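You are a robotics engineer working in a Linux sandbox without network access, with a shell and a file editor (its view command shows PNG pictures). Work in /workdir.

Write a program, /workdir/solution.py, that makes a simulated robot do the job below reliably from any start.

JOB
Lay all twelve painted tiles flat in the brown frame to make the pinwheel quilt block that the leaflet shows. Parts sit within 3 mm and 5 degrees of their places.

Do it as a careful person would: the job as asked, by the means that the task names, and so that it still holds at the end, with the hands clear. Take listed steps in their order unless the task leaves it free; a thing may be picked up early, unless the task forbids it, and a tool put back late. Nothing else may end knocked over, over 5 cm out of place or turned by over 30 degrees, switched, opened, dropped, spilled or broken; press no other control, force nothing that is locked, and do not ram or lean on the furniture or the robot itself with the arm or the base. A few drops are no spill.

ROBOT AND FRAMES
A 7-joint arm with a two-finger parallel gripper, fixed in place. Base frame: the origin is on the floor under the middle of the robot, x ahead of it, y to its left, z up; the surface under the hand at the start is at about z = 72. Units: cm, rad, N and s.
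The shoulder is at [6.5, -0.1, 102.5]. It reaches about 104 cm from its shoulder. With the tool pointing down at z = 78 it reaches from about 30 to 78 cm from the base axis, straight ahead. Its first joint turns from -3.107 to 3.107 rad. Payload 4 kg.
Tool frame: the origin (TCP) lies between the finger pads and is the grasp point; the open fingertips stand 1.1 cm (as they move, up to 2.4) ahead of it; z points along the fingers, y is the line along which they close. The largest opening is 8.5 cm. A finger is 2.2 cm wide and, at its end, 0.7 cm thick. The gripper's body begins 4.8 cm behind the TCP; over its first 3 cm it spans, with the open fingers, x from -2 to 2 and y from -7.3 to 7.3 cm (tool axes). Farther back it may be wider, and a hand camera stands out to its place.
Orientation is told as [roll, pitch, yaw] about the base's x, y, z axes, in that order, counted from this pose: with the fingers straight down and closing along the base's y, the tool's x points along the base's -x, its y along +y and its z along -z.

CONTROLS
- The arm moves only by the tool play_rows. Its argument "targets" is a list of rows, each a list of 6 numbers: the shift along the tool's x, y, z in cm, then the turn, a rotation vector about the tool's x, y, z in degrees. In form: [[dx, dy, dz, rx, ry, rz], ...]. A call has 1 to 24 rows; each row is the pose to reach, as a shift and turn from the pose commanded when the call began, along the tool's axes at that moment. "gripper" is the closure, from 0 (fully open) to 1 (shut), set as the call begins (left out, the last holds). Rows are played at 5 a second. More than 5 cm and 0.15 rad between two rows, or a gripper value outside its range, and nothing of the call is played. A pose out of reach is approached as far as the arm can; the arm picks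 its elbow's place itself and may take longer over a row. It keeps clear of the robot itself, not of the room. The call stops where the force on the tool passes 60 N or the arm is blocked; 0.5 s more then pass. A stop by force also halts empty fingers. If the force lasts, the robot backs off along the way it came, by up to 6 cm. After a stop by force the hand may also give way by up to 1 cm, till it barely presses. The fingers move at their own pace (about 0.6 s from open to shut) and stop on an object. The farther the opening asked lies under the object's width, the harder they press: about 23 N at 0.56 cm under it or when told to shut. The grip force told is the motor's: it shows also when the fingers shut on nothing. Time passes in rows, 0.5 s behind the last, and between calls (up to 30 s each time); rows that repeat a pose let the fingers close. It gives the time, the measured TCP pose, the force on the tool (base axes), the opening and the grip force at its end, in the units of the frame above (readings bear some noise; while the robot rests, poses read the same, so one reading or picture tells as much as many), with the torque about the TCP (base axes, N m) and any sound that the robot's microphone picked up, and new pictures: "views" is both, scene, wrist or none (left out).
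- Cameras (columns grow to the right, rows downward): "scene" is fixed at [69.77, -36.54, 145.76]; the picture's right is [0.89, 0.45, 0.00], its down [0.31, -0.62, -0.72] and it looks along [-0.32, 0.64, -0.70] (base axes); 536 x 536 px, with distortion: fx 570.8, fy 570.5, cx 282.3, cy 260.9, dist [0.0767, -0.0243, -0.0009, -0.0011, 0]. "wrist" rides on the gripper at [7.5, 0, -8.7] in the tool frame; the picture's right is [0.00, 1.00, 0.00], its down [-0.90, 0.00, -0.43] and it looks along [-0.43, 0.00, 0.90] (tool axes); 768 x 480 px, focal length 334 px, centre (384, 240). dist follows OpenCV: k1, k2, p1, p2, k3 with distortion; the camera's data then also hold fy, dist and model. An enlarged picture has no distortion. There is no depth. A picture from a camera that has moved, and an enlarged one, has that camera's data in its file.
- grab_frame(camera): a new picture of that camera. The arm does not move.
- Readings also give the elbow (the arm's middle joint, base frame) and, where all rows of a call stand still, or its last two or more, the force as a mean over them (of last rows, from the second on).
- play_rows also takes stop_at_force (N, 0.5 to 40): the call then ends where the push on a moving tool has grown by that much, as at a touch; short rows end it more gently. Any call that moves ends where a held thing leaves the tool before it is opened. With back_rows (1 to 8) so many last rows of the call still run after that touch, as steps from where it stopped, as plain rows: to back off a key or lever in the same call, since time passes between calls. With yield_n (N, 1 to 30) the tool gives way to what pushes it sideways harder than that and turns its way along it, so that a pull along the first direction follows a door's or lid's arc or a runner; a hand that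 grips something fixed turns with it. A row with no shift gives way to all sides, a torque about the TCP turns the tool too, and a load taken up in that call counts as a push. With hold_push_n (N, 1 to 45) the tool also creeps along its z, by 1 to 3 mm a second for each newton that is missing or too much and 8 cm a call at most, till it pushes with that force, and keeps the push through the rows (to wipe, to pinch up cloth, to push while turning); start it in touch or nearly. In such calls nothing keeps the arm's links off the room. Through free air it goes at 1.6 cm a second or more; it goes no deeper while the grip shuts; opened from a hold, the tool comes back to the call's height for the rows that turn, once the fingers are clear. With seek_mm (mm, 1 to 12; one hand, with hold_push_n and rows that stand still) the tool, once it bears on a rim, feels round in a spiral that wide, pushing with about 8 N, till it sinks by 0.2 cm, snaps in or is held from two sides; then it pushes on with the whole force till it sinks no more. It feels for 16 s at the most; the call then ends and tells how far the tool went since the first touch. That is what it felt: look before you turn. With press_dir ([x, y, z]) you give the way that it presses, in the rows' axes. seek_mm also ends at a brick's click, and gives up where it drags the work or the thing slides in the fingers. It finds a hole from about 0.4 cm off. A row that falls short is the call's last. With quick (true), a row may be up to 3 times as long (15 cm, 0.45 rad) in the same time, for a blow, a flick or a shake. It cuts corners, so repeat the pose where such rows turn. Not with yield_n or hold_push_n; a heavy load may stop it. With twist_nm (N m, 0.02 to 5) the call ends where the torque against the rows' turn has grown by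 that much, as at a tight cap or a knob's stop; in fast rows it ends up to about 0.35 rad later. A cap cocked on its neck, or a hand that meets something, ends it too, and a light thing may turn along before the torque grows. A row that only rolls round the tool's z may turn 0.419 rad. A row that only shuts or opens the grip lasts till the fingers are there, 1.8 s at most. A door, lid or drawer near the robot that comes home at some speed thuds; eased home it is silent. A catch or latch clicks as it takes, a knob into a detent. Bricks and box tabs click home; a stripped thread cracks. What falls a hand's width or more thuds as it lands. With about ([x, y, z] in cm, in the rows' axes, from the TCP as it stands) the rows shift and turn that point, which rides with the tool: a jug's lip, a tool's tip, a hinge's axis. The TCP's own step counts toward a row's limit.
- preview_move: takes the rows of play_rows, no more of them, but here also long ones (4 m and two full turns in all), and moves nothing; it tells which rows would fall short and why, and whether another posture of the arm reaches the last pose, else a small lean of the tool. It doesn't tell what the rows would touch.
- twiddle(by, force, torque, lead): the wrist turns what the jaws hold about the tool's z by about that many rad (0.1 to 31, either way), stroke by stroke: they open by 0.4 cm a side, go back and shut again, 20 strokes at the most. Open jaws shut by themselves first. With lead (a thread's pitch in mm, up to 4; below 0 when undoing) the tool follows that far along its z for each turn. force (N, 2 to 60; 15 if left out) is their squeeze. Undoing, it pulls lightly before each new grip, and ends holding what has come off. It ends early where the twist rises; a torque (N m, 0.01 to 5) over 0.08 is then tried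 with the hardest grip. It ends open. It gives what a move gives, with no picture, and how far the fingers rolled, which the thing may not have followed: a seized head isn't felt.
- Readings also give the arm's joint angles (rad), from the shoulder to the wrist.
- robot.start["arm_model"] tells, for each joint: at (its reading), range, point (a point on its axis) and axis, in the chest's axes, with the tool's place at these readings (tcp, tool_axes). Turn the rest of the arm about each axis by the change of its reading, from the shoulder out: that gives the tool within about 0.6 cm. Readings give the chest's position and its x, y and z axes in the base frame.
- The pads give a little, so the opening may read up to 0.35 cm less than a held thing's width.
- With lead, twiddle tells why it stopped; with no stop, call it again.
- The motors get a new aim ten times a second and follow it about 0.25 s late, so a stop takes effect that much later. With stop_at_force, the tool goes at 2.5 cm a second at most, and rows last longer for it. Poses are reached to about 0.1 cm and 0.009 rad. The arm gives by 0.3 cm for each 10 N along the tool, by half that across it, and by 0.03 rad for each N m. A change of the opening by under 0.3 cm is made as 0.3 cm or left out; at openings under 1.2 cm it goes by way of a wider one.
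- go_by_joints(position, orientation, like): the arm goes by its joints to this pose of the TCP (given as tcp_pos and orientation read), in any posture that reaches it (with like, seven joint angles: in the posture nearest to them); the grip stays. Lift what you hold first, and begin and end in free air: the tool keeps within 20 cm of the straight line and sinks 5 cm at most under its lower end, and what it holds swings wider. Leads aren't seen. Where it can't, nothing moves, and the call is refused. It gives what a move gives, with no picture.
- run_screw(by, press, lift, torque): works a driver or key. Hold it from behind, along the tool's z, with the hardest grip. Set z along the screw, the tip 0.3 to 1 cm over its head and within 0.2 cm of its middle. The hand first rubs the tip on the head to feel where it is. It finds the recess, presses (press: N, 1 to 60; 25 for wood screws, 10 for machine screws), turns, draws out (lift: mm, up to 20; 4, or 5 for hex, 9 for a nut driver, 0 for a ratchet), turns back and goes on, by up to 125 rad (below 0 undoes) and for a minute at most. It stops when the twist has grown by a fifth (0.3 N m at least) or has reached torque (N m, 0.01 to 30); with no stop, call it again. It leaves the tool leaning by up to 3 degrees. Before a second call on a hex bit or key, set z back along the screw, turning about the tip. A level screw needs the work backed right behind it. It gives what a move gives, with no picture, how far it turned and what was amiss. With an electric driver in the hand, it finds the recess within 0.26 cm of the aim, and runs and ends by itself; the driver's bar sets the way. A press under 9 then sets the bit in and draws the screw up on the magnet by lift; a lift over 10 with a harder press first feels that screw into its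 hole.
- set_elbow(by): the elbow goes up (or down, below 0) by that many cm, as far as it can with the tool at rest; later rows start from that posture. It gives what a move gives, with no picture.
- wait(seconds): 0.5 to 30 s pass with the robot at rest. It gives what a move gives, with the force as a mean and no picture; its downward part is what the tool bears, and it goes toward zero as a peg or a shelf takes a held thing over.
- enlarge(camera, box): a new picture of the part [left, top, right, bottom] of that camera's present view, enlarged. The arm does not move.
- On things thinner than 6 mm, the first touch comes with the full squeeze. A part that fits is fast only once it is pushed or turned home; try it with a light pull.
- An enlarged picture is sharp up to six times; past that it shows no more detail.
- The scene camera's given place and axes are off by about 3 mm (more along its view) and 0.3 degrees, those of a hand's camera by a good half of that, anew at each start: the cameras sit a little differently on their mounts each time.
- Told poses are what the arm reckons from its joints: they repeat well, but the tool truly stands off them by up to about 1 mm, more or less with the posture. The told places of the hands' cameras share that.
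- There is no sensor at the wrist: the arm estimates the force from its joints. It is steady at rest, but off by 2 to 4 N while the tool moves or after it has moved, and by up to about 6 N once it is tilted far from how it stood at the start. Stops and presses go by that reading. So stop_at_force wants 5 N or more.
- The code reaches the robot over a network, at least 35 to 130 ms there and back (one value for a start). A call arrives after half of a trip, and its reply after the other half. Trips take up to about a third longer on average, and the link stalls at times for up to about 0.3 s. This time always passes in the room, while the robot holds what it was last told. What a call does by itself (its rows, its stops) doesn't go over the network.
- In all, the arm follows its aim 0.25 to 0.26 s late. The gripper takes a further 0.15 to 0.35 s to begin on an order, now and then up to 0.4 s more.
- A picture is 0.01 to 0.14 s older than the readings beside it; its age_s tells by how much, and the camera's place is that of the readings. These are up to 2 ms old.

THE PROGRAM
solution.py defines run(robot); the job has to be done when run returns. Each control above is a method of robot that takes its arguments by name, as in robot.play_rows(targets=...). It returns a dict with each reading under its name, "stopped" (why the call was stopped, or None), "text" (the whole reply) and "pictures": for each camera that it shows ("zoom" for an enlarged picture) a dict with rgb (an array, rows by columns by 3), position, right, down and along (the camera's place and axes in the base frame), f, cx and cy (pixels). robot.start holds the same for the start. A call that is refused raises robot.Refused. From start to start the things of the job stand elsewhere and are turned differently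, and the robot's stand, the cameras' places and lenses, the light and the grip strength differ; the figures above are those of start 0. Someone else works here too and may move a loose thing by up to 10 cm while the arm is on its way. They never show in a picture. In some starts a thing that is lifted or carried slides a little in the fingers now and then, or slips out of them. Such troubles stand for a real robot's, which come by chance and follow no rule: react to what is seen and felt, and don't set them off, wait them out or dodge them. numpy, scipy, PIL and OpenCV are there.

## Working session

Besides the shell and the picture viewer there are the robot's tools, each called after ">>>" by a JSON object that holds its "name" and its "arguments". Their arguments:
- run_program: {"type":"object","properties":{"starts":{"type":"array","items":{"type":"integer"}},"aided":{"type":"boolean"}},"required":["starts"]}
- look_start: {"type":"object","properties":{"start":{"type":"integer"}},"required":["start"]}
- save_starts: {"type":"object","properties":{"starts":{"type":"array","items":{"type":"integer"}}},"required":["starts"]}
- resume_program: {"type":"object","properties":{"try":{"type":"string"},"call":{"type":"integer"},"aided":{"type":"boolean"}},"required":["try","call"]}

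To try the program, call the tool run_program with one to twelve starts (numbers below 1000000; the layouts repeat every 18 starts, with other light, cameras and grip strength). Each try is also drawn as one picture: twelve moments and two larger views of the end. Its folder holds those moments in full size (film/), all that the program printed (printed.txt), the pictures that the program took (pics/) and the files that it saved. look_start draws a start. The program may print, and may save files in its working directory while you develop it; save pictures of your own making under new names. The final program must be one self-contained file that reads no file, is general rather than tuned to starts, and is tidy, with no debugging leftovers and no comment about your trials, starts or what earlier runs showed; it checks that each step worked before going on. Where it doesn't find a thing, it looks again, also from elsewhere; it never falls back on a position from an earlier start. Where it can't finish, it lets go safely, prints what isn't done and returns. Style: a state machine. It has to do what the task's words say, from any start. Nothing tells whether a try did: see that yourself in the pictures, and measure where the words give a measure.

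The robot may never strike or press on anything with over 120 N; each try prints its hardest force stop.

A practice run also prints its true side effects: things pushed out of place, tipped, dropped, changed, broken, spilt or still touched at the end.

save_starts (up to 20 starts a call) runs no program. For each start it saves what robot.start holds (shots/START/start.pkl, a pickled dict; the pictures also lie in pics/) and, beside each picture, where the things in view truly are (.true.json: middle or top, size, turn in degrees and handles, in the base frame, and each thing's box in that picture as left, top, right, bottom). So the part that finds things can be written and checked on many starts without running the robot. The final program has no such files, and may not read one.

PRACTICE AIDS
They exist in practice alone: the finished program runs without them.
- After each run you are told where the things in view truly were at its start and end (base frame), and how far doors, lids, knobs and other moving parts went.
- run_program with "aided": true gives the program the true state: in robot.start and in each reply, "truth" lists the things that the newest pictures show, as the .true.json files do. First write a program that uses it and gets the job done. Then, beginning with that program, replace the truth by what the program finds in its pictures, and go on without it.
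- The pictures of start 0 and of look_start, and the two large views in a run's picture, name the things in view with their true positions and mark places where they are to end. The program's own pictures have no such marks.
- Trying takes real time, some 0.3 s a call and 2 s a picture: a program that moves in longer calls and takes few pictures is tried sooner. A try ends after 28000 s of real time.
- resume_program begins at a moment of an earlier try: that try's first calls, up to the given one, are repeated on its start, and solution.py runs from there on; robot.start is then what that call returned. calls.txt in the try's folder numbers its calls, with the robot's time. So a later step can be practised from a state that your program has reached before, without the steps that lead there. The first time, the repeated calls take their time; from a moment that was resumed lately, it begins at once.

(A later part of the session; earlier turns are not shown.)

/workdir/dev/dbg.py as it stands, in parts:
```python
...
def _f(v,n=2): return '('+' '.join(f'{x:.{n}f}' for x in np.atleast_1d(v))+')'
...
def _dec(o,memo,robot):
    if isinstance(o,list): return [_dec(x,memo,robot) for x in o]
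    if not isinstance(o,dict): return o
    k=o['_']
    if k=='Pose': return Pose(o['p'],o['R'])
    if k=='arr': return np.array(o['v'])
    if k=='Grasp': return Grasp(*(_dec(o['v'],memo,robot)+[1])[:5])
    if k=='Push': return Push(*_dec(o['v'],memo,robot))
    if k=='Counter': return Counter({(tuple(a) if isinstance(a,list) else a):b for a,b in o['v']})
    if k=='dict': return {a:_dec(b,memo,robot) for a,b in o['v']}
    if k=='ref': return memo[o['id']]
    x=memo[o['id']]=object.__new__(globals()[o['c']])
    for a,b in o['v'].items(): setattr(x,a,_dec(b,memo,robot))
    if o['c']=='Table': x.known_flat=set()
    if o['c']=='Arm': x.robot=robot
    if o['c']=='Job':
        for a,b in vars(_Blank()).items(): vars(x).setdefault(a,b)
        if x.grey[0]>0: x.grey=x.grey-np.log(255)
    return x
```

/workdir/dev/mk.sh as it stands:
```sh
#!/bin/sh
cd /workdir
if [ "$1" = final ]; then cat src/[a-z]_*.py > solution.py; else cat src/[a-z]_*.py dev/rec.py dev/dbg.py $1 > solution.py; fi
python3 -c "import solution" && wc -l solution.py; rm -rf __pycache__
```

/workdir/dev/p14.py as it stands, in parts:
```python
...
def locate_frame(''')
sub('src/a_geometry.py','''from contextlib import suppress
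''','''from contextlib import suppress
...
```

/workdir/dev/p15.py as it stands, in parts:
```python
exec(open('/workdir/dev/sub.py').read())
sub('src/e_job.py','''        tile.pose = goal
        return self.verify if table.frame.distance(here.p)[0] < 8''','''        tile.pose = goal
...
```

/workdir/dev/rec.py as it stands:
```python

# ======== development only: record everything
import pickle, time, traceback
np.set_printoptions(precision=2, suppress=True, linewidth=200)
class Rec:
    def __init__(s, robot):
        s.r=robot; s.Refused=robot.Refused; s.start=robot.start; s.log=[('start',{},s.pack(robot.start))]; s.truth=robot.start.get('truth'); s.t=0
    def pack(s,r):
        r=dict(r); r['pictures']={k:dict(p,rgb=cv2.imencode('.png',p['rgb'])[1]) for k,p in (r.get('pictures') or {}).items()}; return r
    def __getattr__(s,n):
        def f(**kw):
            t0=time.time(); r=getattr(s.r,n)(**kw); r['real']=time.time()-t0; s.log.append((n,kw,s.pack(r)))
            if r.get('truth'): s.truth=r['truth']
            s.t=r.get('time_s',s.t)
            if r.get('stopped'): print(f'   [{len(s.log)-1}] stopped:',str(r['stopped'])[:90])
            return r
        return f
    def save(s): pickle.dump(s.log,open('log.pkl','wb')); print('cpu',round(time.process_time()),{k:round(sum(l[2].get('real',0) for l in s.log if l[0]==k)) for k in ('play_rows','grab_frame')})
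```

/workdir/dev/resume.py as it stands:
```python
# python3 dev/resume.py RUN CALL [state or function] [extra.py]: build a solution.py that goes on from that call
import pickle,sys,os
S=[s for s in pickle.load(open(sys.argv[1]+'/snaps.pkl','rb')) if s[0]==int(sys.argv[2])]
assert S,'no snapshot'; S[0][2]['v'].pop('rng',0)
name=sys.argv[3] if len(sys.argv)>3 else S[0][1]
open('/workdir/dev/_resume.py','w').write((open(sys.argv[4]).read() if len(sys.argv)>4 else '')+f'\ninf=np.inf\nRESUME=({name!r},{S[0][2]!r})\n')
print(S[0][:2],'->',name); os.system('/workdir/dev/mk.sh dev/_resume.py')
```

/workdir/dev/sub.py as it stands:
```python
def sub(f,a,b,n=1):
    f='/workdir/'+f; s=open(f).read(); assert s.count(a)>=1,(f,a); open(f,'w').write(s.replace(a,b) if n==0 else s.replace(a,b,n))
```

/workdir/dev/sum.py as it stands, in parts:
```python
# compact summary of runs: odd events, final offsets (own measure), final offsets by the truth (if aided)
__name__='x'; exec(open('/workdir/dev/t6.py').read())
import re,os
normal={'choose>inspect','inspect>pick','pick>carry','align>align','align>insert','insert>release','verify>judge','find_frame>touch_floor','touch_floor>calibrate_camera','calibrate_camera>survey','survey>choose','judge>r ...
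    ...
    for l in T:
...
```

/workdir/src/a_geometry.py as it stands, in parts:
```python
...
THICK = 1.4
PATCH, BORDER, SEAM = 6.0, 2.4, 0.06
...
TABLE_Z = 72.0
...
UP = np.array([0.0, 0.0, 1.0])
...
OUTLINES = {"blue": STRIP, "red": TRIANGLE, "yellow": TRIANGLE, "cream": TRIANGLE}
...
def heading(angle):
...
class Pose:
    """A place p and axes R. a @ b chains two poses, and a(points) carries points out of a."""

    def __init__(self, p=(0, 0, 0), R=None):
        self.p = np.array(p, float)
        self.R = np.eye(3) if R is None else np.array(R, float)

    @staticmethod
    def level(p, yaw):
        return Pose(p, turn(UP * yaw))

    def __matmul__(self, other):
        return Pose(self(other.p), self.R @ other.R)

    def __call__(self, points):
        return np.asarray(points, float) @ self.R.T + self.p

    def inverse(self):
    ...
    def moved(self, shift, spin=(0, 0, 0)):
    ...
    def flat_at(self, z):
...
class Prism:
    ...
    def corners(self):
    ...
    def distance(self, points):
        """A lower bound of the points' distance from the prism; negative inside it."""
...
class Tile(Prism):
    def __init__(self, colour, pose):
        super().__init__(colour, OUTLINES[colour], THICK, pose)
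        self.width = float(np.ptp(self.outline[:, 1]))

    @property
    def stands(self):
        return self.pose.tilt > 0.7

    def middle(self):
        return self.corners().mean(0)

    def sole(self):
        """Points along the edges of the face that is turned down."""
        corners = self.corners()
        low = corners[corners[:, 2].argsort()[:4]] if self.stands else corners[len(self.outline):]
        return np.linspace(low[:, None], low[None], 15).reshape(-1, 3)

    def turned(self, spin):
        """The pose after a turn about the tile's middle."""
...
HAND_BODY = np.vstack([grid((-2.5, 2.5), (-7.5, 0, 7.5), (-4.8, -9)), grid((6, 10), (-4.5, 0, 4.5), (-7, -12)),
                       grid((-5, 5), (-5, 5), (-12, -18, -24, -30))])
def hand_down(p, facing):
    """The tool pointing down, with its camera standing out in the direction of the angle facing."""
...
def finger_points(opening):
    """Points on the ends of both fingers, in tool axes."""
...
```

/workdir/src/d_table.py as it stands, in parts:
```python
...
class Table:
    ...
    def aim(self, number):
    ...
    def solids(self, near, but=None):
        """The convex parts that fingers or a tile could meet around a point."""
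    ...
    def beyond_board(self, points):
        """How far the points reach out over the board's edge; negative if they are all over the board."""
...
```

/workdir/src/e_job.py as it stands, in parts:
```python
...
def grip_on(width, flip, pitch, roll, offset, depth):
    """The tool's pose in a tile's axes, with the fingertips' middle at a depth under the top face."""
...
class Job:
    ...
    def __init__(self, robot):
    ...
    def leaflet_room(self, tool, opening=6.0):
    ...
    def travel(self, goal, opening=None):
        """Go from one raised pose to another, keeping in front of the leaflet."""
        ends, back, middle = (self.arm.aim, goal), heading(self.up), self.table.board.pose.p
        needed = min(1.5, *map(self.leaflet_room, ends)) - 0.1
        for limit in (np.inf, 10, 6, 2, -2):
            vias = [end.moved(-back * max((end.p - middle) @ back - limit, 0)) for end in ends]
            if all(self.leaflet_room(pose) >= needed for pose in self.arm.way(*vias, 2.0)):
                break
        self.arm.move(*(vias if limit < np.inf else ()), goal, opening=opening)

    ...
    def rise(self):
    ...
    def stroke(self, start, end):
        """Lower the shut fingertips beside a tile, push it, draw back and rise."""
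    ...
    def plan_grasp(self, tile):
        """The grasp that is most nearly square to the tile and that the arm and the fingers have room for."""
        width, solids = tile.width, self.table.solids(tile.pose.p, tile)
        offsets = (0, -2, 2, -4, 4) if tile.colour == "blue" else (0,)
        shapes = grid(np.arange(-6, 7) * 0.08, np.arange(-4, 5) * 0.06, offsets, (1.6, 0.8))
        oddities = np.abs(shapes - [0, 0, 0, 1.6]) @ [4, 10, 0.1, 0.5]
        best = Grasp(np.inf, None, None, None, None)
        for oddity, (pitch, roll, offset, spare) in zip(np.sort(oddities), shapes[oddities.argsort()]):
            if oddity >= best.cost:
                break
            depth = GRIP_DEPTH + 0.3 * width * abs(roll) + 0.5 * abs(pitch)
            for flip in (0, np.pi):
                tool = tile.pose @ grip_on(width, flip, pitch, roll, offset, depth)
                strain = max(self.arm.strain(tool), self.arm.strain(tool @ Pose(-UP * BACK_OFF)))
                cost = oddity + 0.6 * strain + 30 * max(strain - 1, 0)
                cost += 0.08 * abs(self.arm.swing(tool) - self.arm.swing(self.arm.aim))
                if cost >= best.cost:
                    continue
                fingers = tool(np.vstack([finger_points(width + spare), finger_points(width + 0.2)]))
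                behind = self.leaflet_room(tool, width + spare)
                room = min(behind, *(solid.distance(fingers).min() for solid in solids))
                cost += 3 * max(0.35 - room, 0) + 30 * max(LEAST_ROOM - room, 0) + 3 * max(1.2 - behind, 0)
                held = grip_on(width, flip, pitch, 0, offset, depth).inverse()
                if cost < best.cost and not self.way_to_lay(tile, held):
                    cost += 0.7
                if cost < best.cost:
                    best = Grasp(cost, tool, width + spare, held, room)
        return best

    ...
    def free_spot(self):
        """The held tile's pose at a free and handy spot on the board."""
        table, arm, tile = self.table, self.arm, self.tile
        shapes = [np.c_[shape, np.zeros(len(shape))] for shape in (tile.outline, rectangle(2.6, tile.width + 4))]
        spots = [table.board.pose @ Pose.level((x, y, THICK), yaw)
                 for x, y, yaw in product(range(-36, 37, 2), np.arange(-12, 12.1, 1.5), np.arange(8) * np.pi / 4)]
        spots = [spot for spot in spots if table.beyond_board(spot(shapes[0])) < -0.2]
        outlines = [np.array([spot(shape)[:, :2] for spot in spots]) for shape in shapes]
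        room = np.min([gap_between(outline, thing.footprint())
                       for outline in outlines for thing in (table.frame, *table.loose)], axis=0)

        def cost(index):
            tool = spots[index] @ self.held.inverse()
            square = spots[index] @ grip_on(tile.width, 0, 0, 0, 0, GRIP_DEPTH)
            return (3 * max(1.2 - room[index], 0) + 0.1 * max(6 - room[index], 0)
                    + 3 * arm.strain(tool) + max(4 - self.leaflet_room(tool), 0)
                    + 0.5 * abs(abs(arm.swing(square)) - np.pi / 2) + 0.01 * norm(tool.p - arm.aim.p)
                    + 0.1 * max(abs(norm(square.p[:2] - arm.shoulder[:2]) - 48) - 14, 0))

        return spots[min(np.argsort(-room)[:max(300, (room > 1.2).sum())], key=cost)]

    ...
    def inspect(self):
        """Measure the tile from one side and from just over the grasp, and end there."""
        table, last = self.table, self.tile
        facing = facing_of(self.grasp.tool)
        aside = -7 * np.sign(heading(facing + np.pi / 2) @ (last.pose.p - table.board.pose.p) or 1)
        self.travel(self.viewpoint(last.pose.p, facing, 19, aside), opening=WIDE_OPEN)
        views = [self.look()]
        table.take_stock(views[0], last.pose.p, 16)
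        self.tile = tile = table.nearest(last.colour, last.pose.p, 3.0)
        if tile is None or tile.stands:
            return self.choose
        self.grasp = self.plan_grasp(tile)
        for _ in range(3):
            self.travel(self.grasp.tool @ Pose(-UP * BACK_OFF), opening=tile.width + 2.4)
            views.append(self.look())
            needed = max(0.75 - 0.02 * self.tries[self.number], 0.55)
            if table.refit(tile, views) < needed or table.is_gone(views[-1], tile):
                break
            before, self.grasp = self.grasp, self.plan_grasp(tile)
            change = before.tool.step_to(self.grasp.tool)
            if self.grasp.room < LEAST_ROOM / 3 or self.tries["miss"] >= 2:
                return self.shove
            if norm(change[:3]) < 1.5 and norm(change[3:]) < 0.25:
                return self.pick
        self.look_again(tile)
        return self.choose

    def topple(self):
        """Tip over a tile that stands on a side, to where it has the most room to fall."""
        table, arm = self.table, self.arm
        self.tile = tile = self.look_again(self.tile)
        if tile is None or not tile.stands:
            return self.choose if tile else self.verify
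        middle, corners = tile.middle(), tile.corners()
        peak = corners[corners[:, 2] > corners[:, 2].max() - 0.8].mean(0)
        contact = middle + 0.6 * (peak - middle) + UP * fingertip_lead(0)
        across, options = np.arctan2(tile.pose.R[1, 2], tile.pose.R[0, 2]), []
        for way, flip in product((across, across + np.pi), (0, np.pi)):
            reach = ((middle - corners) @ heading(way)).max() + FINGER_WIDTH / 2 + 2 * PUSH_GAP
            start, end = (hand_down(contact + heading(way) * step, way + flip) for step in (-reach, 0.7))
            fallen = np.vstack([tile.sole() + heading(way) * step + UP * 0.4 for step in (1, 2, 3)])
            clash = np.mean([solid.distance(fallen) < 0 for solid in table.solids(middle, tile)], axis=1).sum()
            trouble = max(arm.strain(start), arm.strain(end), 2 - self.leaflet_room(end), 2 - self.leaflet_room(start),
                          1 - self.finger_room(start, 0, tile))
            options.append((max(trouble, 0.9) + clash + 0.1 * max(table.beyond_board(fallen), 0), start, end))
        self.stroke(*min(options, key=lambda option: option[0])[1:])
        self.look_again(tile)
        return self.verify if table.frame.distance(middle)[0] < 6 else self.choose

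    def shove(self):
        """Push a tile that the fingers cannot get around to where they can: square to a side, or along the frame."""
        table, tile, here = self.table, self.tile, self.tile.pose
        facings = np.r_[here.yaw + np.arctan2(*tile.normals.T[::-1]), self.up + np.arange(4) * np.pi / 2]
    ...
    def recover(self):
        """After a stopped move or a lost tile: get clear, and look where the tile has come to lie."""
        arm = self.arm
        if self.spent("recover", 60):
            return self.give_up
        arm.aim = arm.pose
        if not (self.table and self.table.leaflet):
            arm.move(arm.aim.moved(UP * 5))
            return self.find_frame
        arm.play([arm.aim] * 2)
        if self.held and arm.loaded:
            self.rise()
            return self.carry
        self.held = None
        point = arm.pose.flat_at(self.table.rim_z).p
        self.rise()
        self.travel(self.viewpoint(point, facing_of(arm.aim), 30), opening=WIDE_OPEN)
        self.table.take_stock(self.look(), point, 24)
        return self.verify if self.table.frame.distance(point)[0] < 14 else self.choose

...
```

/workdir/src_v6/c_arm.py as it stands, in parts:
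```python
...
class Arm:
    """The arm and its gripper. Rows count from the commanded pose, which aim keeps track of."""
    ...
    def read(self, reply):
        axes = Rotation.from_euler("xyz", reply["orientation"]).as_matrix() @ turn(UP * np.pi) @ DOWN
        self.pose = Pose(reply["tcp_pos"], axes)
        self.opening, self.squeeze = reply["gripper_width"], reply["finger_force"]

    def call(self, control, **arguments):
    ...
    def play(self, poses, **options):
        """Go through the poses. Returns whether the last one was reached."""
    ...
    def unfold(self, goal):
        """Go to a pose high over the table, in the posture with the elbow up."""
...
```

```bash
cd /workdir && cp -r src src_v7 && cat > dev/p16.py <<'EOF'
exec(open('/workdir/dev/sub.py').read())
# --- posture
sub('src/c_arm.py','''        self.opening, self.squeeze = reply["gripper_width"], reply["finger_force"]
''','''        self.opening, self.squeeze, self.joints = reply["gripper_width"], reply["finger_force"], reply["joint angles"]
''')
sub('src/c_arm.py','''    @staticmethod
    def closure(''','''    def untwist(self):
        """If the wrist has flipped over or is at its end, ease it back while rising, and take the usual posture."""
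        if abs(self.joints[4]) < 1.7 and abs(self.joints[6]) < 3.0:
            return
        start, azimuth = self.aim, self.azimuth(self.aim.p)
        goal = hand_down((*(self.shoulder + 42 * heading(azimuth))[:2], TABLE_Z + 38), azimuth)
        shift, spin = goal.p - start.p, -UP * np.clip(self.joints[6], -1.0, 1.0)
        if not self.play([start.moved(shift * share * [share, share, 1], spin * share)
                          for share in np.arange(1, 25) / 24]):
            raise Stopped
        self.unfold(goal)

    @staticmethod
    def closure(''')
sub('src/e_job.py','''        ends, back, middle = (self.arm.aim, goal), heading(self.up), self.table.board.pose.p
''','''        self.arm.untwist()
        ends, back, middle = (self.arm.aim, goal), heading(self.up), self.table.board.pose.p
''')
sub('src/e_job.py','''        arm.play([arm.aim] * 2)
        if self.held and arm.loaded:
            self.rise()
            return self.carry
        self.held = None
        point = arm.pose.flat_at(self.table.rim_z).p
        self.rise()
''','''        arm.play([arm.aim] * 2)
        point = arm.pose.flat_at(self.table.rim_z).p
        if not arm.loaded:
            self.held = None
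        arm.untwist()
        self.rise()
        if self.held:
            return self.carry
''')
# --- pinch
sub('src/a_geometry.py','''        super().__init__(colour, OUTLINES[colour], THICK, pose)
        self.width = float(np.ptp(self.outline[:, 1]))

    @property
    def stands(self):
        return self.pose.tilt > 0.7
''','''        super().__init__(colour, OUTLINES[colour], THICK, pose)

    @property
    def stands(self):
        return self.pose.tilt > 0.7

    @property
    def width(self):
        return THICK if self.stands else float(np.ptp(self.outline[:, 1]))

    def grip_line(self):
        """The grip line's pose in the tile's axes. A standing tile is gripped by its faces, over its middle."""
        if not self.stands:
            return Pose()
        up = -np.r_[self.normals[(self.normals @ self.pose.R[2, :2]).argmin()], 0]
        return Pose(np.r_[self.outline.mean(0), -THICK / 2] + up * BORDER / 2, np.c_[np.cross(UP, up), UP, up])
''')
sub('src/e_job.py','''        width, solids = tile.width, self.table.solids(tile.pose.p, tile)
''','''        width, line, solids = tile.width, tile.grip_line(), self.table.solids(tile.pose.p, tile)
''')
sub('src/e_job.py','''                tool = tile.pose @ grip_on(width, flip, pitch, roll, offset, depth)
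''','''                tool = tile.pose @ line @ grip_on(width, flip, pitch, roll, offset, depth)
''')
sub('src/e_job.py','''                fingers = tool(np.vstack([finger_points(width + spare), finger_points(width + 0.2)]))
                behind = self.leaflet_room(tool, width + spare)
                room = min(behind, *(solid.distance(fingers).min() for solid in solids))
''','''                hand = tool(np.vstack([finger_points(width + spare), finger_points(width + 0.2), HAND_BODY]))
                behind = self.leaflet_room(tool, width + spare)
                room = min(behind, *(solid.distance(hand).min() for solid in solids))
''')
sub('src/e_job.py','''                held = grip_on(width, flip, pitch, 0, offset, depth).inverse()
''','''                held = (line @ grip_on(width, flip, pitch, 0, offset, depth)).inverse()
''')
sub('src/e_job.py','''        """The held tile's pose at a free and handy spot on the board."""
        table, arm, tile = self.table, self.arm, self.tile
''','''        """The held tile's pose at a free and handy spot on the board, lying or standing as it was."""
        table, arm, tile = self.table, self.arm, self.tile
        stance = tile.grip_line().inverse()
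        stance = stance.moved(-UP * (THICK + Tile(tile.colour, stance).corners()[:, 2].min()))
''')
sub('src/e_job.py','''            tool = spots[index] @ self.held.inverse()
''','''            tool = spots[index] @ stance @ self.held.inverse()
''')
sub('src/e_job.py','''(room > 1.2).sum())], key=cost)]''','''(room > 1.2).sum())], key=cost)] @ stance''')
sub('src/e_job.py','''        if tile is None or tile.stands:
            return self.choose
        self.grasp = self.plan_grasp(tile)
''','''        if tile is None or tile.stands and not last.stands:
            return self.choose
        self.grasp = self.plan_grasp(tile)
''')
sub('src/e_job.py','''        """Tip over a tile that stands on a side, to where it has the most room to fall."""
''','''        """Tip over a tile that stands on a side, to where it has room to fall. If it is hemmed in, move it first."""
''')
sub('src/e_job.py','''            options.append((max(trouble, 0.9) + clash + 0.1 * max(table.beyond_board(fallen), 0), start, end))
        self.stroke(*min(options, key=lambda option: option[0])[1:])
''','''            options.append((max(trouble, 0.9) + clash + 0.1 * max(table.beyond_board(fallen), 0), start, end))
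        cost, start, end = min(options, key=lambda option: option[0])
        self.tries["topple", self.number] += 1
        if self.tries["topple", self.number] % 3 == 0 or cost > 1.05 and tile.pose.tilt > 1.1:
            self.grasp = self.plan_grasp(tile)
            return self.inspect
        self.stroke(start, end)
''')
EOF
python3 dev/p16.py; cat >> dev/dbg.py <<'EOF'
_untwist=Arm.untwist
def _ut(a):
    n=len(a.robot.log); q=a.joints; _untwist(a)
    if len(a.robot.log)>n: print(f'[{n}] UNTWIST',_f(q),_f(a.joints))
Arm.untwist=_ut
EOF
sed -i "s/    if o\['c'\]=='Arm': x.robot=robot/    if o['c']=='Arm': x.robot=robot; vars(x).setdefault('joints',[0]*7)/; s/    for a,b in o\['v'\].items(): setattr(x,a,_dec(b,memo,robot))/    for a,b in o['v'].items():\n        if a!='width': setattr(x,a,_dec(b,memo,robot))/" dev/dbg.py
python3 dev/resume.py runs/034_start5 123
```

```text
1848 solution.py
(123, 'judge') -> judge
```

>>> {"name": "resume_program", "arguments": {"try": "034_start5", "call": 123, "aided": true}}

```text
start 5: the program ran to its end; ended at 513 s after 243 calls; force stops 0; side effects: none; picture: runs/035_start5/film.png
truly, at the start (base frame, cm): border strip middle [22.8, 63.4, 73.3], turned 46.0 degrees; red triangle tile middle [43.4, 57.2, 73.3], turned -35.0 degrees; cream triangle tile middle [42.4, 25.9, 73.3], turned 112.0 degrees; border strip middle [73.3, 14.4, 73.3], turned 43.0 degrees; yellow triangle tile middle [72.7, 26.8, 73.3], turned 50.0 degrees; cream triangle tile middle [18.2, 49.0, 73.3], turned 75.0 degrees; border strip middle [76.6, 3.7, 73.2], turned 9.0 degrees; red triangle tile middle [61.6, 30.0, 73.3], turned 142.0 degrees; cream triangle tile middle [31.1, 46.9, 73.3], turned 52.0 degrees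; border strip middle [20.1, 72.4, 73.3], turned -123.0 degrees; yellow triangle tile middle [33.3, 63.4, 73.3], turned 145.0 degrees; cream triangle tile middle [51.8, 17.7, 73.3], turned 46.0 degrees; quilt project board middle [48.8, 39.6, 72.3], turned -45.0 degrees; block frame middle [50.2, 41.0, 73.3], turned -45.0 degrees
truly, at the end (base frame, cm): border strip middle [54.5, 35.0, 74.1], turned -135.0 degrees; red triangle tile middle [46.0, 41.2, 74.1], turned -135.0 degrees; cream triangle tile middle [50.1, 45.3, 74.1], turned -45.0 degrees; border strip middle [56.2, 45.3, 74.1], turned -45.0 degrees; yellow triangle tile middle [50.1, 36.7, 74.1], turned -45.0 degrees; cream triangle tile middle [50.2, 36.7, 74.1], turned 136.0 degrees; border strip middle [44.2, 36.8, 74.1], turned -45.0 degrees; red triangle tile middle [54.5, 40.9, 74.1], turned 45.0 degrees; cream triangle tile middle [54.5, 41.1, 74.1], turned -135.0 degrees; border strip middle [46.0, 47.1, 74.1], turned -135.0 degrees; yellow triangle tile middle [50.3, 45.3, 74.1], turned 136.0 degrees; cream triangle tile middle [45.9, 41.0, 74.1], turned 45.0 degrees; block frame middle [50.2, 41.0, 73.3], turned -45.0 degrees; quilt project board middle [48.8, 39.6, 72.3], turned -45.0 degrees; quilt block leaflet middle [63.8, 63.3, 85.3], turned -42.0 degrees
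cpu 27 {'play_rows': 252, 'grab_frame': 56}
All twelve tiles lie in their places.
```

```bash
cd /workdir && head -22 runs/035_start5/trace.txt | cut -c1-150; python3 dev/resume.py runs/034_start8 354
```

```text
[1] choose>topple 
[1] topple>inspect 
[4] inspect>pick q0.93 err(0.49 -0.48 -0.74) dyaw -0.2 tilt 90/90 cost 0.78 rp(-90 -0) swing -0.2
[10] pick>carry w 1.4 f 21.4
[14] carry>set_aside 
[14] set_aside>verify 
[21] verify>judge q(0.92 0.99 1.00 1.00 1.00 0.94) laid [0, 1, 2] strays []
[25] choose>topple 
[25] topple>choose 
[36] choose>inspect slot 3 blue (18.1 61.6 74.0) cost 0.07
[36] inspect>pick q0.93 err(0.01 0.00 0.04) dyaw 0.1 tilt 0/0 cost 0.00 rp(0 -0) swing 1.8
[40] pick>carry w 2.32 f 19.5
[45] align>align q(1.00 0.99) hold(0.01 -0.06 -0.11)(-0.0 -0.2 0.1) at (-0.17 -0.04 3.20) 0.0d t0.3 gaps(-0.04 -0.02 0.25 0.12)
[48] align>insert q(0.89 0.91) hold(-0.05 -0.03 -0.16)(-0.0 -0.5 0.0) at (0.10 0.25 1.54) 0.5d t0.2 gaps(0.22 0.32 -0.03 -0.23)
[49] insert>release q(0.89 0.89) hold(-0.03 -0.05 -0.08)(-0.0 0.1 -0.0) at (-0.07 -0.07 0.09) 0.0d t0.4 gaps(0.06 -0.05 0.14 0.15) q3 -0.1 sw 0.2
[55] verify>judge q(1.00 1.00 1.00 1.00 1.00 1.00) (-0.02 0.08 0.00) -0.0d t0.0 gaps(0.10 0.17 0.10 -0.00) err(0.03 0.07 -0.01) dyaw -0.0 tilt 0/0
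[59] choose>inspect slot 4 red (41.4 56.9 74.0) cost 0.06
[59] inspect>pick q1.00 err(0.01 0.01 -0.00) dyaw -0.0 tilt 0/0 cost 0.00 rp(0 0) swing 0.7
[63] pick>carry w 4.16 f 19.2
[68] align>align q(1.00 1.00) hold(-0.04 0.05 -0.03)(-0.0 0.7 -0.2) at (-0.02 0.01 3.32) -0.1d t0.7 gaps(0.09 0.14)
[71] align>insert q(1.00 1.00) hold(-0.03 0.05 -0.03)(-0.1 0.6 -0.1) at (0.24 -0.06 1.66) 0.0d t0.2 gaps(0.33 0.28)
[72] insert>release q(1.00 1.00) hold(-0.05 0.05 -0.03)(-0.2 0.5 -0.0) at (-0.05 0.01 0.56) 0.0d t0.2 gaps(0.07 0.12) q3 0.1 sw -0.8
1848 solution.py
(354, 'recover') -> recover
```

>>> {"name": "resume_program", "arguments": {"try": "034_start8", "call": 354, "aided": true}}

```text
start 8: the program ran to its end; ended at 760 s after 128 calls; force stops 0; side effects: none; picture: runs/036_start8/film.png
truly, at the start (base frame, cm): border strip middle [16.7, 56.6, 73.3], turned -135.0 degrees; red triangle tile middle [34.4, 67.5, 73.3], turned -156.0 degrees; cream triangle tile middle [51.7, 17.2, 73.3], turned -8.0 degrees; border strip middle [69.8, 10.8, 73.3], turned 43.0 degrees; yellow triangle tile middle [70.6, 25.4, 73.3], turned 65.0 degrees; cream triangle tile middle [17.5, 48.5, 73.3], turned 36.0 degrees; border strip middle [72.2, 4.9, 73.3], turned -119.0 degrees; red triangle tile middle [82.2, 13.0, 73.3], turned -68.0 degrees; cream triangle tile middle [32.8, 26.5, 73.2], turned 117.0 degrees; border strip middle [9.4, 64.2, 73.2], turned -23.0 degrees; yellow triangle tile middle [23.9, 69.3, 73.3], turned 49.0 degrees; cream triangle tile middle [58.6, 26.0, 73.3], turned -120.0 degrees; quilt project board middle [45.3, 36.1, 72.3], turned -45.0 degrees; block frame middle [46.7, 37.5, 73.3], turned -45.0 degrees
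truly, at the end (base frame, cm): border strip middle [50.9, 31.8, 74.1], turned -137.0 degrees; red triangle tile middle [51.0, 37.7, 74.1], turned 44.0 degrees; cream triangle tile middle [42.5, 37.9, 74.1], turned 44.0 degrees; border strip middle [42.7, 43.9, 74.1], turned 44.0 degrees; yellow triangle tile middle [46.5, 33.6, 74.1], turned -46.0 degrees; cream triangle tile middle [46.8, 42.1, 74.1], turned -46.0 degrees; border strip middle [52.9, 41.9, 74.1], turned -46.0 degrees; red triangle tile middle [42.5, 38.0, 74.1], turned -136.0 degrees; cream triangle tile middle [51.1, 37.8, 74.1], turned -136.0 degrees; border strip middle [40.7, 33.7, 74.1], turned 134.0 degrees; yellow triangle tile middle [47.1, 42.1, 74.1], turned 134.0 degrees; cream triangle tile middle [46.7, 33.6, 74.1], turned 133.0 degrees; block frame middle [46.8, 37.8, 73.3], turned -46.0 degrees; quilt project board middle [45.3, 36.1, 72.3], turned -45.0 degrees; quilt block leaflet middle [66.3, 56.8, 85.3], turned -50.0 degrees
cpu 13 {'play_rows': 114, 'grab_frame': 31}
All twelve tiles lie in their places.
```

```bash
cd /workdir && head -14 runs/036_start8/trace.txt | cut -c1-170; python3 dev/sum.py runs/035_* runs/036_*
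```

```text
[1] recover STOPPED [ 31.57  33.32 110.02] 8.51 0.0
[4] UNTWIST (0.30 0.45 -1.30 1.50 -2.39 -1.61 2.87) (0.88 0.26 -0.04 1.39 0.01 1.50 -0.01)
[3] recover>verify c c y c c
[9] verify>judge q(1.00 0.99 0.83 0.96 0.99 1.00 0.99 0.99 0.96 1.00 0.26 0.39) laid [0, 1, 2, 3, 4, 5, 6] strays []
[13] choose>inspect slot 7 yellow (29.9 37.8 74.0) cost 0.10
[13] inspect>pick q1.00 err(-0.04 -0.04 -0.05) dyaw -0.2 tilt 0/0 cost 0.00 rp(0 0) swing 1.3
[17] pick>carry w 4.14 f 18.6
[22] align>align q(1.00 1.00) hold(0.03 -0.02 -0.02)(-0.1 0.4 -0.1) at (0.01 0.08 3.38) -0.1d t0.4 gaps(0.02 0.12 0.19 0.19 0.29)
[25] align>insert q(1.00 1.00) hold(0.03 -0.02 -0.03)(-0.1 0.4 -0.2) at (0.07 0.03 1.67) -0.1d t0.2 gaps(0.10 0.14 0.12 0.14 0.24)
[26] insert>release q(1.00 0.99) hold(0.04 -0.03 -0.02)(-0.1 0.4 -0.2) at (0.06 0.05 0.56) -0.1d t0.2 gaps(0.07 0.14 0.14 0.16 0.26) q3 -0.1 sw 0.8
[32] verify>judge q(1.00 1.00 0.92 0.97 0.88 1.00 0.99 0.98 0.91 0.96 1.00) (0.02 0.12 0.00) 0.3d t0.0 gaps(0.00 0.16 0.15 0.26 0.37) err(0.02 -0.01 -0.04) dyaw 0.1 tilt 
[36] choose>inspect slot 8 cream (34.7 25.7 73.9) cost 0.02
[36] inspect>pick q0.97 err(-0.09 -0.13 0.07) dyaw 0.6 tilt 6/8 cost 0.00 rp(-0 0) swing 0.6
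[40] pick>carry w 4.14 f 18.5
035_start5 n 12 worst 0.14 | 1:choose>topple 1:topple>inspect 14:carry>set_aside 14:set_aside>verify 25:choose>topple 25:topple>choose
036_start8 n 12 worst 0.14 | 1:recover 4:UNTWIST 3:recover>verify
```

```bash
cd /workdir && ls && cp -r src src_v8 && wc -l src/*.py && cat dev/mk.sh && awk 'length>120' src/*.py
```

```text
dev
pics
runs
shots
solution.py
src
src_v0
src_v1
src_v2
src_v3
src_v4
src_v5
src_v6
src_v7
start0
  309 src/a_geometry.py
  410 src/b_vision.py
  124 src/c_arm.py
  186 src/d_table.py
  684 src/e_job.py
 1713 total
#!/bin/sh
cd /workdir
if [ "$1" = final ]; then cat src/[a-z]_*.py > solution.py; else cat src/[a-z]_*.py dev/rec.py dev/dbg.py $1 > solution.py; fi
python3 -c "import solution" && wc -l solution.py; rm -rf __pycache__
```

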